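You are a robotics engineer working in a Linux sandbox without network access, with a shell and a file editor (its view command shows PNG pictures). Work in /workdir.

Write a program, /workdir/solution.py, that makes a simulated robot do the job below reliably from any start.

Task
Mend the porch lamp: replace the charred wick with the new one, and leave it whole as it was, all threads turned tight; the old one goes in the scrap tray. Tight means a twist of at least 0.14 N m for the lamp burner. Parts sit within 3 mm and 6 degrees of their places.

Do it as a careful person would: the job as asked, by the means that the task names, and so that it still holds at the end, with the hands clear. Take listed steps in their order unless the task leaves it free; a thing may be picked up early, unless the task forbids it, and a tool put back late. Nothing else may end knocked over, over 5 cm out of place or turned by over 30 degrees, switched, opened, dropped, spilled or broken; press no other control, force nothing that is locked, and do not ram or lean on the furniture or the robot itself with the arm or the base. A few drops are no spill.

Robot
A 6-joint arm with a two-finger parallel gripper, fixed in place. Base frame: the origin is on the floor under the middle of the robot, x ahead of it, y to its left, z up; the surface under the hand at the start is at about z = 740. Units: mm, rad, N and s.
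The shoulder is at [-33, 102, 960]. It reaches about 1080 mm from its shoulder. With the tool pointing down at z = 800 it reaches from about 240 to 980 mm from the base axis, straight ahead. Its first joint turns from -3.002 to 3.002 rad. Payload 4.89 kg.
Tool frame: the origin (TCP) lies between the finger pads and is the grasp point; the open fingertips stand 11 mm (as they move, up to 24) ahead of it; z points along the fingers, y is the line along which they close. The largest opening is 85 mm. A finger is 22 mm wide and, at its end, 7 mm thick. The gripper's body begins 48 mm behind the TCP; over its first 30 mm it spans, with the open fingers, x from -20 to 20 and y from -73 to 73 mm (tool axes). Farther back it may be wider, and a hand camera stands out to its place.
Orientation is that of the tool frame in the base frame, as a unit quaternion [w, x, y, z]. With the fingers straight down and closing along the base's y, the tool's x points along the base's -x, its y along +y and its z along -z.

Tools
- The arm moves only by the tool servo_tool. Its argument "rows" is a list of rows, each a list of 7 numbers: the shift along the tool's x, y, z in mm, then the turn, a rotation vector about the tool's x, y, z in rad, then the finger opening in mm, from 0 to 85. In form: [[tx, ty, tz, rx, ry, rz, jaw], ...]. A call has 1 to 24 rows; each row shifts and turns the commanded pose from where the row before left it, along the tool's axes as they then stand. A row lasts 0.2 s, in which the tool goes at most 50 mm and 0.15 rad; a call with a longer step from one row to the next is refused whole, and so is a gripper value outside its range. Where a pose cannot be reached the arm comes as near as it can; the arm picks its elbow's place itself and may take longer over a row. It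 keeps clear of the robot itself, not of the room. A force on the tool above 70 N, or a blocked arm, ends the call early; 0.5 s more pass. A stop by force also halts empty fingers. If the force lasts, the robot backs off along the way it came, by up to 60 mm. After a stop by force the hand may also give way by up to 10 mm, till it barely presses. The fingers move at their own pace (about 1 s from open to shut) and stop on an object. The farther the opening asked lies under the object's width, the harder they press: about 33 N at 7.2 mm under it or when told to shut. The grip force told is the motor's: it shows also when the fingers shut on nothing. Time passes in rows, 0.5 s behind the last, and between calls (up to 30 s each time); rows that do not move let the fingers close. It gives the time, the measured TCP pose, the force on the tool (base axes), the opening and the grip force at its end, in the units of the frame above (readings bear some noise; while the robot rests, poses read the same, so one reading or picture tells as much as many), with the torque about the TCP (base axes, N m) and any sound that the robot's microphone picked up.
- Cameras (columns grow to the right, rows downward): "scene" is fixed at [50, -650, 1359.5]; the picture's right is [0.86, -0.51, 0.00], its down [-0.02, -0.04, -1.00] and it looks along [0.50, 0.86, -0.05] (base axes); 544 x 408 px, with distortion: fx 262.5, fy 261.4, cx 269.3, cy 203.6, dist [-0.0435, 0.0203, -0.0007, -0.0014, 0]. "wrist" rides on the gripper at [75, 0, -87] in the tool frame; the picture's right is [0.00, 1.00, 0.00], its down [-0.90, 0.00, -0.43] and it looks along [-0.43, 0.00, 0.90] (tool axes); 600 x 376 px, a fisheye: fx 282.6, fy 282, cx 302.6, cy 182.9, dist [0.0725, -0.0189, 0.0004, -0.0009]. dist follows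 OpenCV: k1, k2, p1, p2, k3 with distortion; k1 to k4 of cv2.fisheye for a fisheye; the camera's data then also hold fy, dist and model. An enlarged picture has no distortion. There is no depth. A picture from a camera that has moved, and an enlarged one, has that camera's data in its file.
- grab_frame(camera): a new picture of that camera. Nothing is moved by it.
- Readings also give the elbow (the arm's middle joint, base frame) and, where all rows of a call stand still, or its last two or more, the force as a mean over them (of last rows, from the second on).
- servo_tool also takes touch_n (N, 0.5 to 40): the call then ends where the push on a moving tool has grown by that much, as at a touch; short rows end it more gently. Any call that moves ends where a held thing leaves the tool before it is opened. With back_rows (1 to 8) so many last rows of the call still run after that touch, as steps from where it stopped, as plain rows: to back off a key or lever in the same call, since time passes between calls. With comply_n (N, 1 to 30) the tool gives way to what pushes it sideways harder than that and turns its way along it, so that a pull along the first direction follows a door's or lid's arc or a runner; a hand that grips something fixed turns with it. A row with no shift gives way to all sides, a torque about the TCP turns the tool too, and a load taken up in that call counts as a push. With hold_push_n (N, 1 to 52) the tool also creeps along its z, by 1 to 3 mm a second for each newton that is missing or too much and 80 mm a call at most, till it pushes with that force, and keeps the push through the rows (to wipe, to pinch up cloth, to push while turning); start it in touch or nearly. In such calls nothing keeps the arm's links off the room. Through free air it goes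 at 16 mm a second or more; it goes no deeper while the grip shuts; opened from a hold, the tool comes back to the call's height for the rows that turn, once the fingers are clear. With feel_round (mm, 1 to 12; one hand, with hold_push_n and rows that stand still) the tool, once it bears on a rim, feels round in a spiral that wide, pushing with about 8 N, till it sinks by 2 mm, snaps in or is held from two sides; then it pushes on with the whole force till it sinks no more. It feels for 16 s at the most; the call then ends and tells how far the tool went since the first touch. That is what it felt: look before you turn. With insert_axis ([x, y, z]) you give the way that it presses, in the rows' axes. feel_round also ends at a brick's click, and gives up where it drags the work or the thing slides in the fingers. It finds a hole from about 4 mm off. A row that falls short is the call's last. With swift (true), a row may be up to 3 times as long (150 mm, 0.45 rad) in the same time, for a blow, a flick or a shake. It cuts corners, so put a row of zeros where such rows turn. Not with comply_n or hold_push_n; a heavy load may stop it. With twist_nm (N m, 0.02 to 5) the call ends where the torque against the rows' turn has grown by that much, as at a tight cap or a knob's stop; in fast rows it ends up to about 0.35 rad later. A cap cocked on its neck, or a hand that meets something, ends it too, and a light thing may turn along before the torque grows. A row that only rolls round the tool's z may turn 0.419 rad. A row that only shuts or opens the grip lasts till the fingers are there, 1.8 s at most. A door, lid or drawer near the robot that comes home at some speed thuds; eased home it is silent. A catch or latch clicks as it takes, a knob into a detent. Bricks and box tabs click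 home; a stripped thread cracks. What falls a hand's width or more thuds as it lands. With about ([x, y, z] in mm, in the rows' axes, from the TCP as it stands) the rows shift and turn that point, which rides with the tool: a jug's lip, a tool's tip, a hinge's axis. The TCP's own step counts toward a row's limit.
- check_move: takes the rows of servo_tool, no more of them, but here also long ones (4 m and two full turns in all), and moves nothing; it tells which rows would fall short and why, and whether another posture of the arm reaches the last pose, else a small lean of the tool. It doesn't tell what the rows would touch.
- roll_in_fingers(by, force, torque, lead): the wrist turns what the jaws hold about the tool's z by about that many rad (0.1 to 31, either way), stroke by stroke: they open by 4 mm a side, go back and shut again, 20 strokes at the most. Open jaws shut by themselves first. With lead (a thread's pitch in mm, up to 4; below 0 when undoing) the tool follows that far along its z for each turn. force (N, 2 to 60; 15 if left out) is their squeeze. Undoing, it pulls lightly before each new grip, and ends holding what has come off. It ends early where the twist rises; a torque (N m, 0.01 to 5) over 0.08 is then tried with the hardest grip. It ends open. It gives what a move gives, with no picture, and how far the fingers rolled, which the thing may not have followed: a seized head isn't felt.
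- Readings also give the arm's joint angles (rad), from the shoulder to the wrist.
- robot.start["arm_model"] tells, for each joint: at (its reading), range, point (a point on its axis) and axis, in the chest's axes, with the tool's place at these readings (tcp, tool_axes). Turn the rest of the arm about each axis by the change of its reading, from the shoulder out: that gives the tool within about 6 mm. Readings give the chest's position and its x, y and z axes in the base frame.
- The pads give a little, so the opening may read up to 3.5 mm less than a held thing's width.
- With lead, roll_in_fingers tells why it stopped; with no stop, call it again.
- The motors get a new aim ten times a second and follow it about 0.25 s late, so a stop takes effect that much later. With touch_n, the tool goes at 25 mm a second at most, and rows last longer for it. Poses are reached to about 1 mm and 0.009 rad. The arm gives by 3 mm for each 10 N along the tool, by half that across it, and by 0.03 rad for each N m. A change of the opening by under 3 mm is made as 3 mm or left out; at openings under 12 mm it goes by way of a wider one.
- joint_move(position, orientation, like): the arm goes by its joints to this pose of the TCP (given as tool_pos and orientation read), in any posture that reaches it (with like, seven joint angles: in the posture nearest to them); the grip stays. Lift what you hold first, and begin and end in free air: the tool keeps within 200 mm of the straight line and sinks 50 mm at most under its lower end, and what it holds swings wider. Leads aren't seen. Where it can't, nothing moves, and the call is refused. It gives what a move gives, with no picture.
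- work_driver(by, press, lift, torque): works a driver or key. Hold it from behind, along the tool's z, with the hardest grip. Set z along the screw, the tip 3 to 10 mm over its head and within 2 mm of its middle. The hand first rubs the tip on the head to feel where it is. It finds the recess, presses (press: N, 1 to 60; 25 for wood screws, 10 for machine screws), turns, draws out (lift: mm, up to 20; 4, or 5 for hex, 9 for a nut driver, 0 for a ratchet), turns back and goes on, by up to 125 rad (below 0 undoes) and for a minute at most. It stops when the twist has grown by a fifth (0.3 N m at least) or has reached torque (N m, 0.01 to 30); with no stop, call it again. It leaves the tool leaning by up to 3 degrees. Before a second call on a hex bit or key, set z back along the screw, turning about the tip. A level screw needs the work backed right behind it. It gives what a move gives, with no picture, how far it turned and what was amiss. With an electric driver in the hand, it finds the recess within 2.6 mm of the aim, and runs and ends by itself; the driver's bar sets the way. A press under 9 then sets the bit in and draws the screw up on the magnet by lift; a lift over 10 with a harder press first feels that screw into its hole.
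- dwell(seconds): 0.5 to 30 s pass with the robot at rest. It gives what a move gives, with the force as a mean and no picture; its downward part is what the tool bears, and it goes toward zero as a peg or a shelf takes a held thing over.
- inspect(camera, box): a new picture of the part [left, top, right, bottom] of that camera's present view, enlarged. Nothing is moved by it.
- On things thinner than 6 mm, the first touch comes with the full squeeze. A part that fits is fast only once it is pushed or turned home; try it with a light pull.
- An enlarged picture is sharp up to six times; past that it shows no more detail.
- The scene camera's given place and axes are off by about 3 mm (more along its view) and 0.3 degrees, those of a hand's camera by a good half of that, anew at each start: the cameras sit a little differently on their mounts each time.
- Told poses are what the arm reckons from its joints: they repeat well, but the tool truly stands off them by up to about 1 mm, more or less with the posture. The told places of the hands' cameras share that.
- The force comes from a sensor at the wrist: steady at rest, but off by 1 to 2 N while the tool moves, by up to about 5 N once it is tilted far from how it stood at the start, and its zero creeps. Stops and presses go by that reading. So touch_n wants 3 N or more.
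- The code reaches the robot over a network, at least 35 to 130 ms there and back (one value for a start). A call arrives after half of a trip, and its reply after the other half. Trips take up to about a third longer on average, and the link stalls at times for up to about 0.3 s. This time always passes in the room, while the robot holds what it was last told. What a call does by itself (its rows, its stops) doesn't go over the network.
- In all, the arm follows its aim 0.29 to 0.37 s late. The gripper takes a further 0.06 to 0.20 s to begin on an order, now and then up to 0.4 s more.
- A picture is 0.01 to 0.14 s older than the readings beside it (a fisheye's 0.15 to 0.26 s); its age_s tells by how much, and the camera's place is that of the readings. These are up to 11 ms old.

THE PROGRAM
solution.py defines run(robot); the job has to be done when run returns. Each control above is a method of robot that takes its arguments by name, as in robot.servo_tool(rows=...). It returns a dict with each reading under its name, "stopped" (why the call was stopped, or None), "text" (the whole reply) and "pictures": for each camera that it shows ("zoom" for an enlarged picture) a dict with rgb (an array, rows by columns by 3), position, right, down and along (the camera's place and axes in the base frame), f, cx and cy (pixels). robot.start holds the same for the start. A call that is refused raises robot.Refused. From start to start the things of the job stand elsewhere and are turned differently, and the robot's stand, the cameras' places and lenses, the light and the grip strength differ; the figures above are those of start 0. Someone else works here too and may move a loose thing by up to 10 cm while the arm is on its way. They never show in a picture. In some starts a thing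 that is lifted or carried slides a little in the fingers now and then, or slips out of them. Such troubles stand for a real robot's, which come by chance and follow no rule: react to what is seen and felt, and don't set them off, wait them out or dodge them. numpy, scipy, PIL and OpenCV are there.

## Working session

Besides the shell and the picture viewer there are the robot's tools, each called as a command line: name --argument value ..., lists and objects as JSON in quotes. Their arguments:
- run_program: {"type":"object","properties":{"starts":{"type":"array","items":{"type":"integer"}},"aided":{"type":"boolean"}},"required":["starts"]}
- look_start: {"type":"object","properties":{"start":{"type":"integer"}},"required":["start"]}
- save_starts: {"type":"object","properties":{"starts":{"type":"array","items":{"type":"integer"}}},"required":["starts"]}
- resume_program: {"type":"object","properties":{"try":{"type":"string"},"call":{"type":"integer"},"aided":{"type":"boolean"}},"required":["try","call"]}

Start 0 reads:
time: 0.0
tool_pos: [343.4, 442.9, 1167.3]
orientation: [0.0, 0.0, 1.0, 0.0]
wrist_force: [0.0, 0.0, 0.0]
moment: [0.0, 0.0, 0.0]
finger_gap: 85.3
gripper_force: 0.1
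joint angles: [0.744, 0.04, 0.0, 1.468, 1.508, 1.571, 0.744]
elbow: [68.0, 17.1, 1385.2]
chest position: [-0.1, -0.1, 960.0]
chest axes: [[1.0, 0.0, 0.0], [0.0, 1.0, 0.0], [0.0, 0.0, 1.0]]
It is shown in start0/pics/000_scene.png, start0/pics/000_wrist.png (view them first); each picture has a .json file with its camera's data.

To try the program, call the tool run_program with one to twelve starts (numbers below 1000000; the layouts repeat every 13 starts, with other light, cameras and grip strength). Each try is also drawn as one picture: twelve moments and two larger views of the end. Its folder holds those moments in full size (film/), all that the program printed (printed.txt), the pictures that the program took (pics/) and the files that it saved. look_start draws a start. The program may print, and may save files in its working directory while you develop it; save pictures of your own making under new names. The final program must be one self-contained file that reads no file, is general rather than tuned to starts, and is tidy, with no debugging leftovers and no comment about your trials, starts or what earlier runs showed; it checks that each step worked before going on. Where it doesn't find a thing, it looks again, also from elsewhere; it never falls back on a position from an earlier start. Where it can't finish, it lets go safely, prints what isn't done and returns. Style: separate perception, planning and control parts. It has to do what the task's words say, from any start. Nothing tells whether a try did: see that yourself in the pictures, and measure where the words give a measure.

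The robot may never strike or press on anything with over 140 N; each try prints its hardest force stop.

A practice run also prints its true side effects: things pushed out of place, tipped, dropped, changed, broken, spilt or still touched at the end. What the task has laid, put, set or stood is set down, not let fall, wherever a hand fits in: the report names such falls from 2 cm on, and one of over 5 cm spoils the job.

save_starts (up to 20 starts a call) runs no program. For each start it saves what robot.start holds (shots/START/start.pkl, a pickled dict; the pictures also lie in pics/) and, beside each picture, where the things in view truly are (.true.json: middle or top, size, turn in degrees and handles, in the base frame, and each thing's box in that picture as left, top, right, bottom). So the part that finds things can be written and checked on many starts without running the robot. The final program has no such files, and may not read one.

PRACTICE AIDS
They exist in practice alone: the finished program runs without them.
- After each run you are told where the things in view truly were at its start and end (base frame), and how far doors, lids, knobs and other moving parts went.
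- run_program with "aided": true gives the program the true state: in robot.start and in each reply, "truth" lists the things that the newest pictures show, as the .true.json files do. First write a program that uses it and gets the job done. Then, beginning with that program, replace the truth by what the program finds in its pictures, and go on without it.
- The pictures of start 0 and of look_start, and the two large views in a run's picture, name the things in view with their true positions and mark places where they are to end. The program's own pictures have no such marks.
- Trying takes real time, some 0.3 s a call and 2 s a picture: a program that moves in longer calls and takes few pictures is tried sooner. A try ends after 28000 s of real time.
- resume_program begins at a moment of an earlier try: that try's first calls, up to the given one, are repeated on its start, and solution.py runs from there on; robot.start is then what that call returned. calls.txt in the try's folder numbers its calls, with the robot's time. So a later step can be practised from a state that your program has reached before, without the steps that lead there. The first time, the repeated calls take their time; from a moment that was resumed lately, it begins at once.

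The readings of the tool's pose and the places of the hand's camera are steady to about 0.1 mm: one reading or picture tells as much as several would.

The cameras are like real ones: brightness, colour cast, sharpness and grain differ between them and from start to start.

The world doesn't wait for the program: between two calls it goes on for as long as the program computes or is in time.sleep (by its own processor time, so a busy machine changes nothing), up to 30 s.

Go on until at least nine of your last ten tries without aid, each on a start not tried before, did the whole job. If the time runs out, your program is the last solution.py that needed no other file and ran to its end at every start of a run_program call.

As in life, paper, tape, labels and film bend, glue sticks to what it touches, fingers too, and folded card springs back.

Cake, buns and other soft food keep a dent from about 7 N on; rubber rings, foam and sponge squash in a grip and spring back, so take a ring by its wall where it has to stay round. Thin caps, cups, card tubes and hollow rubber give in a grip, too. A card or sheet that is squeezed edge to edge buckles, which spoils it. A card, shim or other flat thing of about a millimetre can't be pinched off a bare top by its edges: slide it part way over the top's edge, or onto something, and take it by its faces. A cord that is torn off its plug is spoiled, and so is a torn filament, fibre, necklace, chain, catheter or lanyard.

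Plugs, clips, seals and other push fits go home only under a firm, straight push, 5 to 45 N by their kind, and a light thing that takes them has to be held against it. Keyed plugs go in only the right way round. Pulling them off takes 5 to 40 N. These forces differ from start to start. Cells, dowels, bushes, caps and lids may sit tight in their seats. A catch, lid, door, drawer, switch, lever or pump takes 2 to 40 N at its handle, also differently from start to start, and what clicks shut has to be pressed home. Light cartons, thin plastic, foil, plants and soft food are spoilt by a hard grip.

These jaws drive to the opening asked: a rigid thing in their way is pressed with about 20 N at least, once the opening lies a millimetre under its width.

```bash
cd /workdir; ls -laR . | head -50; cat start0/pics/*.json; nproc; python3 -c "import sys, numpy, scipy, cv2, PIL; print(sys.version, numpy.__version__, scipy.__version__, cv2.__version__)"
```

```text
.:
total 16
drwxr-xr-x  4 agent agent 4096 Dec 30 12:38 .
drwxr-xr-x 22 root  root  4096 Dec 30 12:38 ..
drwxr-xr-x  2 agent agent 4096 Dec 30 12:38 pics
drwxr-xr-x  3 agent agent 4096 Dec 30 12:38 start0

./pics:
total 8
drwxr-xr-x 2 agent agent 4096 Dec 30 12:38 .
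drwxr-xr-x 4 agent agent 4096 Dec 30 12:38 ..

./start0:
total 12
drwxr-xr-x 3 agent agent 4096 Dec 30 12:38 .
drwxr-xr-x 4 agent agent 4096 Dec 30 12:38 ..
drwxr-xr-x 2 agent agent 4096 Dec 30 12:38 pics

./start0/pics:
total 720
drwxr-xr-x 2 agent agent   4096 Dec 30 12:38 .
drwxr-xr-x 3 agent agent   4096 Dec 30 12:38 ..
-rw-r--r-- 1 agent agent    276 Jan  1  1970 000_scene.json
-rw-r--r-- 1 agent agent 363745 Jan  1  1970 000_scene.png
-rw-r--r-- 1 agent agent    268 Jan  1  1970 000_wrist.json
-rw-r--r-- 1 agent agent 355549 Jan  1  1970 000_wrist.png
{"position": [50.0, -650.0, 1359.5], "right": [0.8629, -0.5054, 0.0], "down": [-0.0247, -0.0422, -0.9988], "along": [0.5048, 0.8618, -0.0489], "f": 262.5, "cx": 269.3, "cy": 203.6, "fy": 261.4, "dist": [-0.0435, 0.0203, -0.0007, -0.0014, 0], "model": "radial", "age_s": 0.088}{"position": [268.9, 442.0, 1254.7], "right": [0.0007, 1.0, 0.0004], "down": [0.903, -0.0007, 0.4296], "along": [0.4296, 0.0001, -0.903], "f": 282.6, "cx": 302.6, "cy": 182.9, "fy": 282.0, "dist": [0.0725, -0.0189, 0.0004, -0.0009], "model": "fisheye", "age_s": 0.173}2
3.13.15 (main, Aug  5 2026, 12:25:43) [GCC 15.3.0] 2.3.5 1.16.1 4.12.0
```

View /workdir/start0/pics/000_scene.png

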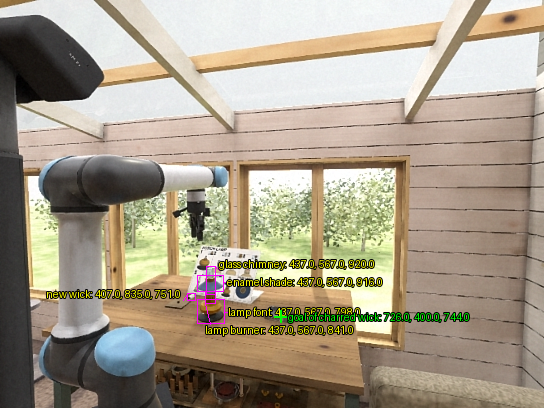

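View /workdir/start0/pics/000_wrist.png

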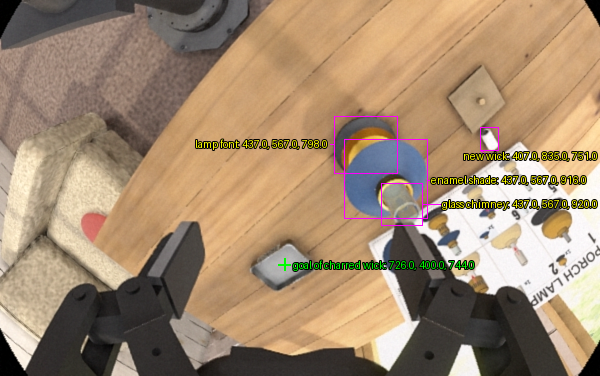

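save_starts --starts '[0,1,2,3,4,5,6,7,8,9,10,11,12]'

```text
shots/0: start.pkl, pics/000_scene.true.json, pics/000_wrist.true.json
shots/1: start.pkl, pics/000_scene.true.json, pics/000_wrist.true.json
shots/2: start.pkl, pics/000_scene.true.json, pics/000_wrist.true.json
shots/3: start.pkl, pics/000_scene.true.json, pics/000_wrist.true.json
shots/4: start.pkl, pics/000_scene.true.json, pics/000_wrist.true.json
shots/5: start.pkl, pics/000_scene.true.json, pics/000_wrist.true.json
shots/6: start.pkl, pics/000_scene.true.json, pics/000_wrist.true.json
shots/7: start.pkl, pics/000_scene.true.json, pics/000_wrist.true.json
shots/8: start.pkl, pics/000_scene.true.json, pics/000_wrist.true.json
shots/9: start.pkl, pics/000_scene.true.json, pics/000_wrist.true.json
shots/10: start.pkl, pics/000_scene.true.json, pics/000_wrist.true.json
shots/11: start.pkl, pics/000_scene.true.json, pics/000_wrist.true.json
shots/12: start.pkl, pics/000_scene.true.json, pics/000_wrist.true.json
```

```bash
cd /workdir; ls -R shots/0; cat shots/0/pics/000_scene.true.json; echo; cat shots/0/pics/000_wrist.true.json; python3 -c "
import pickle
d=pickle.load(open('shots/0/start.pkl','rb'))
for k,v in d.items():
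    if k=='pictures':
        for c,p in v.items(): print(c,{a:(b if a!='rgb' else b.shape) for a,b in p.items()})
    else: print(k,v)
"
```

```text
shots/0:
pics
start.pkl

shots/0/pics:
000_scene.json
000_scene.png
000_scene.true.json
000_wrist.json
000_wrist.png
000_wrist.true.json
{"time_s": 0.0, "things": [{"name": "lamp font", "centre": [437.0, 567.0, 798.0], "size": [124.0, 124.0, 116.0], "yaw": 22.0, "tilt": 0, "foot_top_z": [740.0, 856.0], "box": [197, 299, 224, 323]}, {"name": "new wick", "centre": [407.0, 835.0, 751.0], "size": [21.0, 21.0, 42.0], "yaw": 136.0, "tilt": 90, "foot_top_z": [736.0, 766.0], "box": [187, 293, 195, 300]}, {"name": "glass chimney", "centre": [437.0, 567.0, 920.0], "size": [56.0, 53.0, 135.0], "yaw": 22.0, "tilt": 0, "foot_top_z": [852.0, 987.0], "box": [206, 266, 215, 294]}, {"name": "enamel shade", "centre": [437.0, 567.0, 916.0], "size": [124.0, 118.0, 48.0], "yaw": 22.0, "tilt": 0, "foot_top_z": [891.0, 940.0], "box": [197, 275, 223, 291]}, {"name": "lamp burner", "centre": [437.0, 567.0, 841.0], "size": [47.0, 49.0, 45.0], "yaw": 22.0, "tilt": 0, "foot_top_z": [818.0, 863.0], "box": [205, 291, 215, 303]}, {"name": "scrap tray inside", "top": [726.0, 400.0, 744.0], "size": [116.0, 86.0], "yaw": -50.0}]}
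{"time_s": 0.0, "things": [{"name": "lamp font", "centre": [437.0, 567.0, 798.0], "size": [124.0, 124.0, 116.0], "yaw": 22.0, "tilt": 0, "foot_top_z": [740.0, 856.0], "box": [334, 116, 397, 173]}, {"name": "new wick", "centre": [407.0, 835.0, 751.0], "size": [21.0, 21.0, 42.0], "yaw": 136.0, "tilt": 90, "foot_top_z": [736.0, 766.0], "box": [480, 127, 498, 150]}, {"name": "glass chimney", "centre": [437.0, 567.0, 920.0], "size": [56.0, 53.0, 135.0], "yaw": 22.0, "tilt": 0, "foot_top_z": [852.0, 987.0], "box": [381, 183, 422, 225]}, {"name": "enamel shade", "centre": [437.0, 567.0, 916.0], "size": [124.0, 118.0, 48.0], "yaw": 22.0, "tilt": 0, "foot_top_z": [891.0, 940.0], "box": [344, 139, 427, 218]}, {"name": "lamp burner", "centre": [437.0, 567.0, 841.0], "size": [47.0, 49.0, 45.0], "yaw": 22.0, "tilt": 0, "foot_top_z": [818.0, 863.0]}, {"name": "scrap tray inside", "top": [726.0, 400.0, 744.0], "size": [116.0, 86.0], "yaw": -50.0}]}stopped None
text time: 0.0
tool_pos: [343.4, 442.9, 1167.3]
orientation: [0.0, 0.0, 1.0, 0.0]
wrist_force: [0.0, 0.0, 0.0]
moment: [0.0, 0.0, 0.0]
finger_gap: 85.3
gripper_force: 0.1
joint angles: [0.744, 0.04, 0.0, 1.468, 1.508, 1.571, 0.744]
elbow: [68.0, 17.1, 1385.2]
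chest position: [-0.1, -0.1, 960.0]
chest axes: [[1.0, 0.0, 0.0], [0.0, 1.0, 0.0], [0.0, 0.0, 1.0]]
time 0.0
tool_pos [343.4, 442.9, 1167.3]
orientation [0.0, 0.0, 1.0, 0.0]
wrist_force [0.0, 0.0, 0.0]
moment [0.0, 0.0, 0.0]
finger_gap 85.3
gripper_force 0.1
joint angles [0.744, 0.04, 0.0, 1.468, 1.508, 1.571, 0.744]
elbow [68.0, 17.1, 1385.2]
chest position [-0.1, -0.1, 960.0]
chest axes [[1.0, 0.0, 0.0], [0.0, 1.0, 0.0], [0.0, 0.0, 1.0]]
scene {'position': array([  50. , -650. , 1359.5]), 'right': array([ 0.8629, -0.5054,  0.    ]), 'down': array([-0.0247, -0.0422, -0.9988]), 'along': array([ 0.5048,  0.8618, -0.0489]), 'f': 262.5, 'cx': 269.3, 'cy': 203.6, 'fy': 261.4, 'dist': array([-0.0435,  0.0203, -0.0007, -0.0014,  0.    ]), 'model': 'radial', 'age_s': 0.088, 'rgb': (408, 544, 3)}
wrist {'position': array([ 268.9,  442. , 1254.7]), 'right': array([7.e-04, 1.e+00, 4.e-04]), 'down': array([ 9.030e-01, -7.000e-04,  4.296e-01]), 'along': array([ 4.296e-01,  1.000e-04, -9.030e-01]), 'f': 282.6, 'cx': 302.6, 'cy': 182.9, 'fy': 282.0, 'dist': array([ 0.0725, -0.0189,  0.0004, -0.0009]), 'model': 'fisheye', 'age_s': 0.173, 'rgb': (376, 600, 3)}
arm_model {'at': [0.74421, 0.04067, 0.0, 1.46747, 1.50796, 1.57062, 0.74421], 'range': [[-2.96706, 2.96706], [-1.65806, 1.95477], [0.0, 0.0], [0.03491, 2.86234], [-1.15192, 4.76475], [-2.96706, 2.96706], [-3.05433, 3.05433]], 'point': [[60.0, 0.0, 0.0], [-33.5, 101.5, 0.0], [-33.5, 101.5, 0.0], [67.9, 16.8, 424.7], [355.8, 281.8, 449.2], [269.7, 375.3, 449.2], [343.3, 443.0, 349.2]], 'axis': [[0.0, 0.0, 1.0], [-0.6773, 0.7357, 0.0], [0.0, 0.0, 0.0], [-0.6773, 0.7357, 0.0], [0.6773, -0.7357, 0.0], [-0.7357, -0.6773, 0.0], [-0.0002, 0.0001, -1.0]], 'slides': [False, False, False, False, False, False, False], 'tcp': [343.3, 443.0, 207.2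], 'tool_axes': [[-1.0, 0.0001, 0.0002], [0.0001, 1.0, 0.0001], [-0.0002, 0.0001, -1.0]]}
```

```bash
cd /workdir; python3 -c "
import pickle,json
import numpy as np, cv2
ims=[];sc=[]
for s in range(13):
    d=pickle.load(open(f'shots/{s}/start.pkl','rb'))
    print('---',s,d['tool_pos'],d['orientation'],d['joint angles'],d['chest position'], d['pictures']['scene']['position'], d['pictures']['scene']['along'],d['pictures']['wrist']['f'],d['pictures']['wrist']['rgb'].shape)
    seen=set()
    for c in ('wrist','scene'):
      for t in json.load(open(f'shots/{s}/pics/000_{c}.true.json'))['things']:
        if t['name'] in seen: continue
        seen.add(t['name'])
        print('  ',c,{k:v for k,v in t.items() if k!='box'})
    ims.append(d['pictures']['wrist']['rgb']); sc.append(d['pictures']['scene']['rgb'])
def sheet(ims,n):
    ims=ims+[np.zeros_like(ims[0])]*((-len(ims))%n)
    return np.vstack([np.hstack(ims[i:i+n]) for i in range(0,len(ims),n)])[:,:,::-1]
cv2.imwrite('pics/w0.png',sheet(ims[:6],2));cv2.imwrite('pics/w1.png',sheet(ims[6:],3));cv2.imwrite('pics/s.png',sheet(sc,4))
"
```

```text
--- 0 [343.4, 442.9, 1167.3] [0.0, 0.0, 1.0, 0.0] [0.744, 0.04, 0.0, 1.468, 1.508, 1.571, 0.744] [-0.1, -0.1, 960.0] [  50.  -650.  1359.5] [ 0.5048  0.8618 -0.0489] 282.6 (376, 600, 3)
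   wrist {'name': 'lamp font', 'centre': [437.0, 567.0, 798.0], 'size': [124.0, 124.0, 116.0], 'yaw': 22.0, 'tilt': 0, 'foot_top_z': [740.0, 856.0]}
   wrist {'name': 'new wick', 'centre': [407.0, 835.0, 751.0], 'size': [21.0, 21.0, 42.0], 'yaw': 136.0, 'tilt': 90, 'foot_top_z': [736.0, 766.0]}
   wrist {'name': 'glass chimney', 'centre': [437.0, 567.0, 920.0], 'size': [56.0, 53.0, 135.0], 'yaw': 22.0, 'tilt': 0, 'foot_top_z': [852.0, 987.0]}
   wrist {'name': 'enamel shade', 'centre': [437.0, 567.0, 916.0], 'size': [124.0, 118.0, 48.0], 'yaw': 22.0, 'tilt': 0, 'foot_top_z': [891.0, 940.0]}
   wrist {'name': 'lamp burner', 'centre': [437.0, 567.0, 841.0], 'size': [47.0, 49.0, 45.0], 'yaw': 22.0, 'tilt': 0, 'foot_top_z': [818.0, 863.0]}
   wrist {'name': 'scrap tray inside', 'top': [726.0, 400.0, 744.0], 'size': [116.0, 86.0], 'yaw': -50.0}
--- 1 [510.4, 278.1, 1086.0] [0.001, 0.0, 1.0, 0.0] [0.297, 0.056, 0.0, 1.66, 1.717, 1.571, 0.297] [-0.2, 0.0, 960.1] [  50.  -500.  1359.5] [ 0.711   0.6917 -0.1266] 282.6 (376, 600, 3)
   wrist {'name': 'lamp font', 'centre': [578.0, 670.0, 798.0], 'size': [124.0, 124.0, 116.0], 'yaw': -39.0, 'tilt': 0, 'foot_top_z': [740.0, 856.0]}
   wrist {'name': 'new wick', 'centre': [413.0, 737.0, 770.0], 'size': [21.0, 21.0, 42.0], 'yaw': 143.0, 'tilt': 0, 'foot_top_z': [749.0, 791.0]}
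   wrist {'name': 'glass chimney', 'centre': [578.0, 670.0, 920.0], 'size': [56.0, 53.0, 135.0], 'yaw': -39.0, 'tilt': 0, 'foot_top_z': [852.0, 987.0]}
   wrist {'name': 'enamel shade', 'centre': [578.0, 670.0, 916.0], 'size': [124.0, 118.0, 48.0], 'yaw': -39.0, 'tilt': 0, 'foot_top_z': [891.0, 940.0]}
   wrist {'name': 'lamp burner', 'centre': [578.0, 670.0, 841.0], 'size': [47.0, 49.0, 45.0], 'yaw': -39.0, 'tilt': 0, 'foot_top_z': [818.0, 863.0]}
   wrist {'name': 'scrap tray inside', 'top': [838.0, 421.0, 744.0], 'size': [116.0, 86.0], 'yaw': -49.0}
--- 2 [85.0, 588.0, 1113.1] [0.0, 0.0, 1.0, 0.0] [1.299, 0.194, 0.0, 1.435, 1.627, 1.571, 1.299] [0.1, 0.2, 960.0] [ 220.  -650.  1359.5] [ 0.4556  0.716  -0.5289] 282.6 (376, 600, 3)
   wrist {'name': 'lamp font', 'centre': [627.0, 632.0, 798.0], 'size': [124.0, 124.0, 116.0], 'yaw': -31.0, 'tilt': 0, 'foot_top_z': [740.0, 856.0]}
   wrist {'name': 'new wick', 'centre': [319.0, 856.0, 761.0], 'size': [21.0, 21.0, 42.0], 'yaw': -68.0, 'tilt': 0, 'foot_top_z': [740.0, 782.0]}
   wrist {'name': 'glass chimney', 'centre': [627.0, 632.0, 920.0], 'size': [56.0, 53.0, 135.0], 'yaw': -31.0, 'tilt': 0, 'foot_top_z': [852.0, 987.0]}
   wrist {'name': 'enamel shade', 'centre': [627.0, 632.0, 916.0], 'size': [124.0, 118.0, 48.0], 'yaw': -31.0, 'tilt': 0, 'foot_top_z': [891.0, 940.0]}
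   wrist {'name': 'lamp burner', 'centre': [627.0, 632.0, 841.0], 'size': [47.0, 49.0, 45.0], 'yaw': -31.0, 'tilt': 0, 'foot_top_z': [818.0, 863.0]}
   wrist {'name': 'scrap tray inside', 'top': [785.0, 519.0, 744.0], 'size': [116.0, 86.0], 'yaw': -21.0}
--- 3 [536.7, 94.6, 1075.0] [0.0, 0.0, 1.0, 0.0] [-0.084, -0.044, 0.0, 1.789, 1.744, 1.571, -0.084] [-0.1, 0.1, 960.0] [  50.  -650.  1359.4] [ 0.5893  0.5897 -0.5523] 282.6 (376, 600, 3)
   wrist {'name': 'lamp font', 'centre': [664.0, 507.0, 798.0], 'size': [124.0, 124.0, 116.0], 'yaw': 11.0, 'tilt': 0, 'foot_top_z': [740.0, 856.0]}
   wrist {'name': 'new wick', 'centre': [386.0, 732.0, 761.0], 'size': [21.0, 21.0, 42.0], 'yaw': 93.0, 'tilt': 0, 'foot_top_z': [740.0, 782.0]}
   wrist {'name': 'glass chimney', 'centre': [664.0, 507.0, 920.0], 'size': [56.0, 53.0, 135.0], 'yaw': 11.0, 'tilt': 0, 'foot_top_z': [852.0, 987.0]}
   wrist {'name': 'enamel shade', 'centre': [664.0, 507.0, 916.0], 'size': [124.0, 118.0, 48.0], 'yaw': 11.0, 'tilt': 0, 'foot_top_z': [891.0, 940.0]}
   wrist {'name': 'lamp burner', 'centre': [664.0, 507.0, 841.0], 'size': [47.0, 49.0, 45.0], 'yaw': 11.0, 'tilt': 0, 'foot_top_z': [818.0, 863.0]}
   wrist {'name': 'charred wick', 'centre': [664.0, 507.0, 839.0], 'size': [21.0, 21.0, 42.0], 'yaw': 11.0, 'tilt': 0, 'foot_top_z': [818.0, 860.0]}
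   wrist {'name': 'scrap tray inside', 'top': [734.0, 311.0, 744.0], 'size': [116.0, 86.0], 'yaw': -24.0}
   wrist {'name': 'scrap tray', 'centre': [734.0, 311.0, 752.0], 'size': [130.0, 100.0, 25.0], 'yaw': -24.0, 'tilt': 0, 'foot_top_z': [740.0, 765.0]}
--- 4 [557.8, 56.9, 1154.4] [0.0, 0.0, 1.0, 0.0] [-0.157, -0.023, 0.0, 1.564, 1.543, 1.571, -0.157] [-0.0, -0.2, 960.2] [  50.  -500.  1359.5] [ 0.5685  0.7498 -0.3386] 282.6 (376, 600, 3)
   wrist {'name': 'lamp font', 'centre': [648.0, 569.0, 798.0], 'size': [124.0, 124.0, 116.0], 'yaw': -60.0, 'tilt': 0, 'foot_top_z': [740.0, 856.0]}
   wrist {'name': 'new wick', 'centre': [418.0, 814.0, 751.0], 'size': [21.0, 21.0, 42.0], 'yaw': 147.0, 'tilt': 90, 'foot_top_z': [740.0, 761.0]}
   wrist {'name': 'glass chimney', 'centre': [648.0, 569.0, 920.0], 'size': [56.0, 53.0, 135.0], 'yaw': -60.0, 'tilt': 0, 'foot_top_z': [852.0, 987.0]}
   wrist {'name': 'enamel shade', 'centre': [648.0, 569.0, 916.0], 'size': [124.0, 118.0, 48.0], 'yaw': -60.0, 'tilt': 0, 'foot_top_z': [891.0, 940.0]}
   wrist {'name': 'lamp burner', 'centre': [648.0, 569.0, 841.0], 'size': [47.0, 49.0, 45.0], 'yaw': -60.0, 'tilt': 0, 'foot_top_z': [818.0, 863.0]}
   wrist {'name': 'scrap tray inside', 'top': [800.0, 381.0, 744.0], 'size': [116.0, 86.0], 'yaw': -47.0}
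--- 5 [553.9, 83.2, 1070.7] [-0.001, -0.001, 1.0, 0.0] [-0.105, -0.005, 0.0, 1.761, 1.756, 1.571, -0.105] [-0.3, 0.1, 959.9] [ 220.  -650.  1359.4] [ 0.3952  0.7719 -0.498 ] 282.6 (376, 600, 3)
   wrist {'name': 'lamp font', 'centre': [543.0, 533.0, 798.0], 'size': [124.0, 124.0, 116.0], 'yaw': -105.0, 'tilt': 0, 'foot_top_z': [740.0, 856.0]}
   wrist {'name': 'new wick', 'centre': [462.0, 736.0, 770.0], 'size': [21.0, 21.0, 42.0], 'yaw': 33.0, 'tilt': 0, 'foot_top_z': [749.0, 791.0]}
   wrist {'name': 'glass chimney', 'centre': [543.0, 533.0, 920.0], 'size': [56.0, 53.0, 135.0], 'yaw': -105.0, 'tilt': 0, 'foot_top_z': [852.0, 987.0]}
   wrist {'name': 'enamel shade', 'centre': [543.0, 533.0, 916.0], 'size': [124.0, 118.0, 48.0], 'yaw': -105.0, 'tilt': 0, 'foot_top_z': [891.0, 940.0]}
   wrist {'name': 'lamp burner', 'centre': [543.0, 533.0, 841.0], 'size': [47.0, 49.0, 45.0], 'yaw': -105.0, 'tilt': 0, 'foot_top_z': [818.0, 863.0]}
   wrist {'name': 'charred wick', 'centre': [543.0, 533.0, 839.0], 'size': [21.0, 21.0, 42.0], 'yaw': -105.0, 'tilt': 0, 'foot_top_z': [818.0, 860.0]}
   wrist {'name': 'scrap tray inside', 'top': [797.0, 316.0, 744.0], 'size': [116.0, 86.0], 'yaw': -33.0}
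--- 6 [285.9, 492.6, 1176.9] [0.0, 0.0, 1.0, 0.0] [0.89, 0.082, 0.0, 1.398, 1.48, 1.571, 0.892] [0.1, -0.0, 960.0] [  50.  -500.  1359.5] [ 0.8186  0.5531 -0.1547] 282.6 (376, 600, 3)
   wrist {'name': 'lamp font', 'centre': [564.0, 606.0, 798.0], 'size': [124.0, 124.0, 116.0], 'yaw': -59.0, 'tilt': 0, 'foot_top_z': [740.0, 856.0]}
   wrist {'name': 'new wick', 'centre': [341.0, 808.0, 770.0], 'size': [21.0, 21.0, 42.0], 'yaw': -150.0, 'tilt': 0, 'foot_top_z': [749.0, 791.0]}
   wrist {'name': 'glass chimney', 'centre': [564.0, 606.0, 920.0], 'size': [56.0, 53.0, 135.0], 'yaw': -59.0, 'tilt': 0, 'foot_top_z': [852.0, 987.0]}
   wrist {'name': 'enamel shade', 'centre': [564.0, 606.0, 916.0], 'size': [124.0, 118.0, 48.0], 'yaw': -59.0, 'tilt': 0, 'foot_top_z': [891.0, 940.0]}
   wrist {'name': 'lamp burner', 'centre': [564.0, 606.0, 841.0], 'size': [47.0, 49.0, 45.0], 'yaw': -59.0, 'tilt': 0, 'foot_top_z': [818.0, 863.0]}
   wrist {'name': 'scrap tray inside', 'top': [790.0, 467.0, 744.0], 'size': [116.0, 86.0], 'yaw': -53.0}
--- 7 [59.5, 488.5, 1176.2] [-0.001, 0.001, 1.0, -0.001] [1.293, -0.049, 0.0, 1.532, 1.484, 1.571, 1.297] [0.1, -0.1, 960.0] [ 220.  -500.  1359.5] [ 0.2734  0.9467 -0.1705] 282.6 (376, 600, 3)
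   wrist {'name': 'lamp font', 'centre': [530.0, 578.0, 798.0], 'size': [124.0, 124.0, 116.0], 'yaw': -51.0, 'tilt': 0, 'foot_top_z': [740.0, 856.0]}
   wrist {'name': 'new wick', 'centre': [373.0, 847.0, 770.0], 'size': [21.0, 21.0, 42.0], 'yaw': -67.0, 'tilt': 0, 'foot_top_z': [749.0, 791.0]}
   wrist {'name': 'glass chimney', 'centre': [530.0, 578.0, 920.0], 'size': [56.0, 53.0, 135.0], 'yaw': -51.0, 'tilt': 0, 'foot_top_z': [852.0, 987.0]}
   wrist {'name': 'enamel shade', 'centre': [530.0, 578.0, 916.0], 'size': [124.0, 118.0, 48.0], 'yaw': -51.0, 'tilt': 0, 'foot_top_z': [891.0, 940.0]}
   wrist {'name': 'lamp burner', 'centre': [530.0, 578.0, 841.0], 'size': [47.0, 49.0, 45.0], 'yaw': -51.0, 'tilt': 0, 'foot_top_z': [818.0, 863.0]}
   wrist {'name': 'scrap tray inside', 'top': [774.0, 477.0, 744.0], 'size': [116.0, 86.0], 'yaw': -15.0}
--- 8 [320.6, 299.1, 1168.7] [0.0, 0.0, 1.0, 0.0] [0.51, -0.278, 0.0, 1.742, 1.464, 1.571, 0.51] [0.1, -0.1, 960.1] [  50.  -650.  1359.4] [ 0.6465  0.6576 -0.3868] 282.6 (376, 600, 3)
   wrist {'name': 'lamp font', 'centre': [650.0, 555.0, 798.0], 'size': [124.0, 124.0, 116.0], 'yaw': -42.0, 'tilt': 0, 'foot_top_z': [740.0, 856.0]}
   wrist {'name': 'new wick', 'centre': [529.0, 758.0, 761.0], 'size': [21.0, 21.0, 42.0], 'yaw': -20.0, 'tilt': 0, 'foot_top_z': [740.0, 782.0]}
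   wrist {'name': 'glass chimney', 'centre': [650.0, 555.0, 920.0], 'size': [56.0, 53.0, 135.0], 'yaw': -42.0, 'tilt': 0, 'foot_top_z': [852.0, 987.0]}
   wrist {'name': 'enamel shade', 'centre': [650.0, 555.0, 916.0], 'size': [124.0, 118.0, 48.0], 'yaw': -42.0, 'tilt': 0, 'foot_top_z': [891.0, 940.0]}
   wrist {'name': 'lamp burner', 'centre': [650.0, 555.0, 841.0], 'size': [47.0, 49.0, 45.0], 'yaw': -42.0, 'tilt': 0, 'foot_top_z': [818.0, 863.0]}
   wrist {'name': 'scrap tray inside', 'top': [812.0, 424.0, 744.0], 'size': [116.0, 86.0], 'yaw': -43.0}
--- 9 [113.9, 483.4, 1073.5] [0.001, 0.001, 1.0, 0.0] [1.182, -0.042, 0.0, 1.791, 1.749, 1.573, 1.183] [-0.1, -0.1, 959.9] [  50.  -650.  1359.5] [0.1949 0.9702 0.1437] 282.6 (376, 600, 3)
   wrist {'name': 'lamp font', 'centre': [586.0, 656.0, 798.0], 'size': [124.0, 124.0, 116.0], 'yaw': -34.0, 'tilt': 0, 'foot_top_z': [740.0, 856.0]}
   wrist {'name': 'new wick', 'centre': [498.0, 766.0, 770.0], 'size': [21.0, 21.0, 42.0], 'yaw': 14.0, 'tilt': 0, 'foot_top_z': [749.0, 791.0]}
   wrist {'name': 'glass chimney', 'centre': [586.0, 656.0, 920.0], 'size': [56.0, 53.0, 135.0], 'yaw': -34.0, 'tilt': 0, 'foot_top_z': [852.0, 987.0]}
   wrist {'name': 'enamel shade', 'centre': [586.0, 656.0, 916.0], 'size': [124.0, 118.0, 48.0], 'yaw': -34.0, 'tilt': 0, 'foot_top_z': [891.0, 940.0]}
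   wrist {'name': 'lamp burner', 'centre': [586.0, 656.0, 841.0], 'size': [47.0, 49.0, 45.0], 'yaw': -34.0, 'tilt': 0, 'foot_top_z': [818.0, 863.0]}
   wrist {'name': 'scrap tray inside', 'top': [871.0, 432.0, 744.0], 'size': [116.0, 86.0], 'yaw': -57.0}
--- 10 [533.6, 156.3, 1101.7] [0.0, 0.0, 1.0, 0.0] [0.047, -0.023, 0.0, 1.698, 1.677, 1.571, 0.045] [0.0, -0.1, 960.0] [  50.  -500.  1359.4] [ 0.7694  0.6288 -0.1125] 282.6 (376, 600, 3)
   wrist {'name': 'lamp font', 'centre': [615.0, 607.0, 798.0], 'size': [124.0, 124.0, 116.0], 'yaw': -25.0, 'tilt': 0, 'foot_top_z': [740.0, 856.0]}
   wrist {'name': 'new wick', 'centre': [417.0, 811.0, 770.0], 'size': [21.0, 21.0, 42.0], 'yaw': 22.0, 'tilt': 0, 'foot_top_z': [749.0, 791.0]}
   wrist {'name': 'glass chimney', 'centre': [615.0, 607.0, 920.0], 'size': [56.0, 53.0, 135.0], 'yaw': -25.0, 'tilt': 0, 'foot_top_z': [852.0, 987.0]}
   wrist {'name': 'enamel shade', 'centre': [615.0, 607.0, 916.0], 'size': [124.0, 118.0, 48.0], 'yaw': -25.0, 'tilt': 0, 'foot_top_z': [891.0, 940.0]}
   wrist {'name': 'lamp burner', 'centre': [615.0, 607.0, 841.0], 'size': [47.0, 49.0, 45.0], 'yaw': -25.0, 'tilt': 0, 'foot_top_z': [818.0, 863.0]}
   wrist {'name': 'scrap tray inside', 'top': [822.0, 383.0, 744.0], 'size': [116.0, 86.0], 'yaw': -46.0}
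--- 11 [351.8, 317.3, 1127.3] [0.0, -0.001, 1.0, -0.003] [0.515, -0.192, 0.0, 1.782, 1.588, 1.576, 0.513] [-0.0, -0.1, 959.9] [  50.  -650.  1359.5] [ 0.678   0.6062 -0.4157] 282.6 (376, 600, 3)
   wrist {'name': 'lamp font', 'centre': [460.0, 626.0, 798.0], 'size': [124.0, 124.0, 116.0], 'yaw': -49.0, 'tilt': 0, 'foot_top_z': [740.0, 856.0]}
   wrist {'name': 'new wick', 'centre': [346.0, 661.0, 770.0], 'size': [21.0, 21.0, 42.0], 'yaw': -174.0, 'tilt': 0, 'foot_top_z': [749.0, 791.0]}
   wrist {'name': 'glass chimney', 'centre': [460.0, 626.0, 920.0], 'size': [56.0, 53.0, 135.0], 'yaw': -49.0, 'tilt': 0, 'foot_top_z': [852.0, 987.0]}
   wrist {'name': 'enamel shade', 'centre': [460.0, 626.0, 916.0], 'size': [124.0, 118.0, 48.0], 'yaw': -49.0, 'tilt': 0, 'foot_top_z': [891.0, 940.0]}
   wrist {'name': 'lamp burner', 'centre': [460.0, 626.0, 841.0], 'size': [47.0, 49.0, 45.0], 'yaw': -49.0, 'tilt': 0, 'foot_top_z': [818.0, 863.0]}
   wrist {'name': 'scrap tray inside', 'top': [741.0, 345.0, 744.0], 'size': [116.0, 86.0], 'yaw': -77.0}
--- 12 [87.1, 457.8, 1083.9] [0.0, -0.001, 1.0, 0.001] [1.215, -0.117, 0.0, 1.831, 1.716, 1.571, 1.213] [-0.1, 0.1, 959.8] [  50.  -650.  1359.5] [ 0.5225  0.7914 -0.3172] 282.6 (376, 600, 3)
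   wrist {'name': 'lamp font', 'centre': [595.0, 608.0, 798.0], 'size': [124.0, 124.0, 116.0], 'yaw': -70.0, 'tilt': 0, 'foot_top_z': [740.0, 856.0]}
   wrist {'name': 'new wick', 'centre': [266.0, 759.0, 751.0], 'size': [21.0, 21.0, 42.0], 'yaw': -40.0, 'tilt': 90, 'foot_top_z': [740.0, 761.0]}
   wrist {'name': 'glass chimney', 'centre': [595.0, 608.0, 920.0], 'size': [56.0, 53.0, 135.0], 'yaw': -70.0, 'tilt': 0, 'foot_top_z': [852.0, 987.0]}
   wrist {'name': 'enamel shade', 'centre': [595.0, 608.0, 916.0], 'size': [124.0, 118.0, 48.0], 'yaw': -70.0, 'tilt': 0, 'foot_top_z': [891.0, 940.0]}
   wrist {'name': 'lamp burner', 'centre': [595.0, 608.0, 841.0], 'size': [47.0, 49.0, 45.0], 'yaw': -70.0, 'tilt': 0, 'foot_top_z': [818.0, 863.0]}
   wrist {'name': 'scrap tray inside', 'top': [730.0, 409.0, 744.0], 'size': [116.0, 86.0], 'yaw': -34.0}
```

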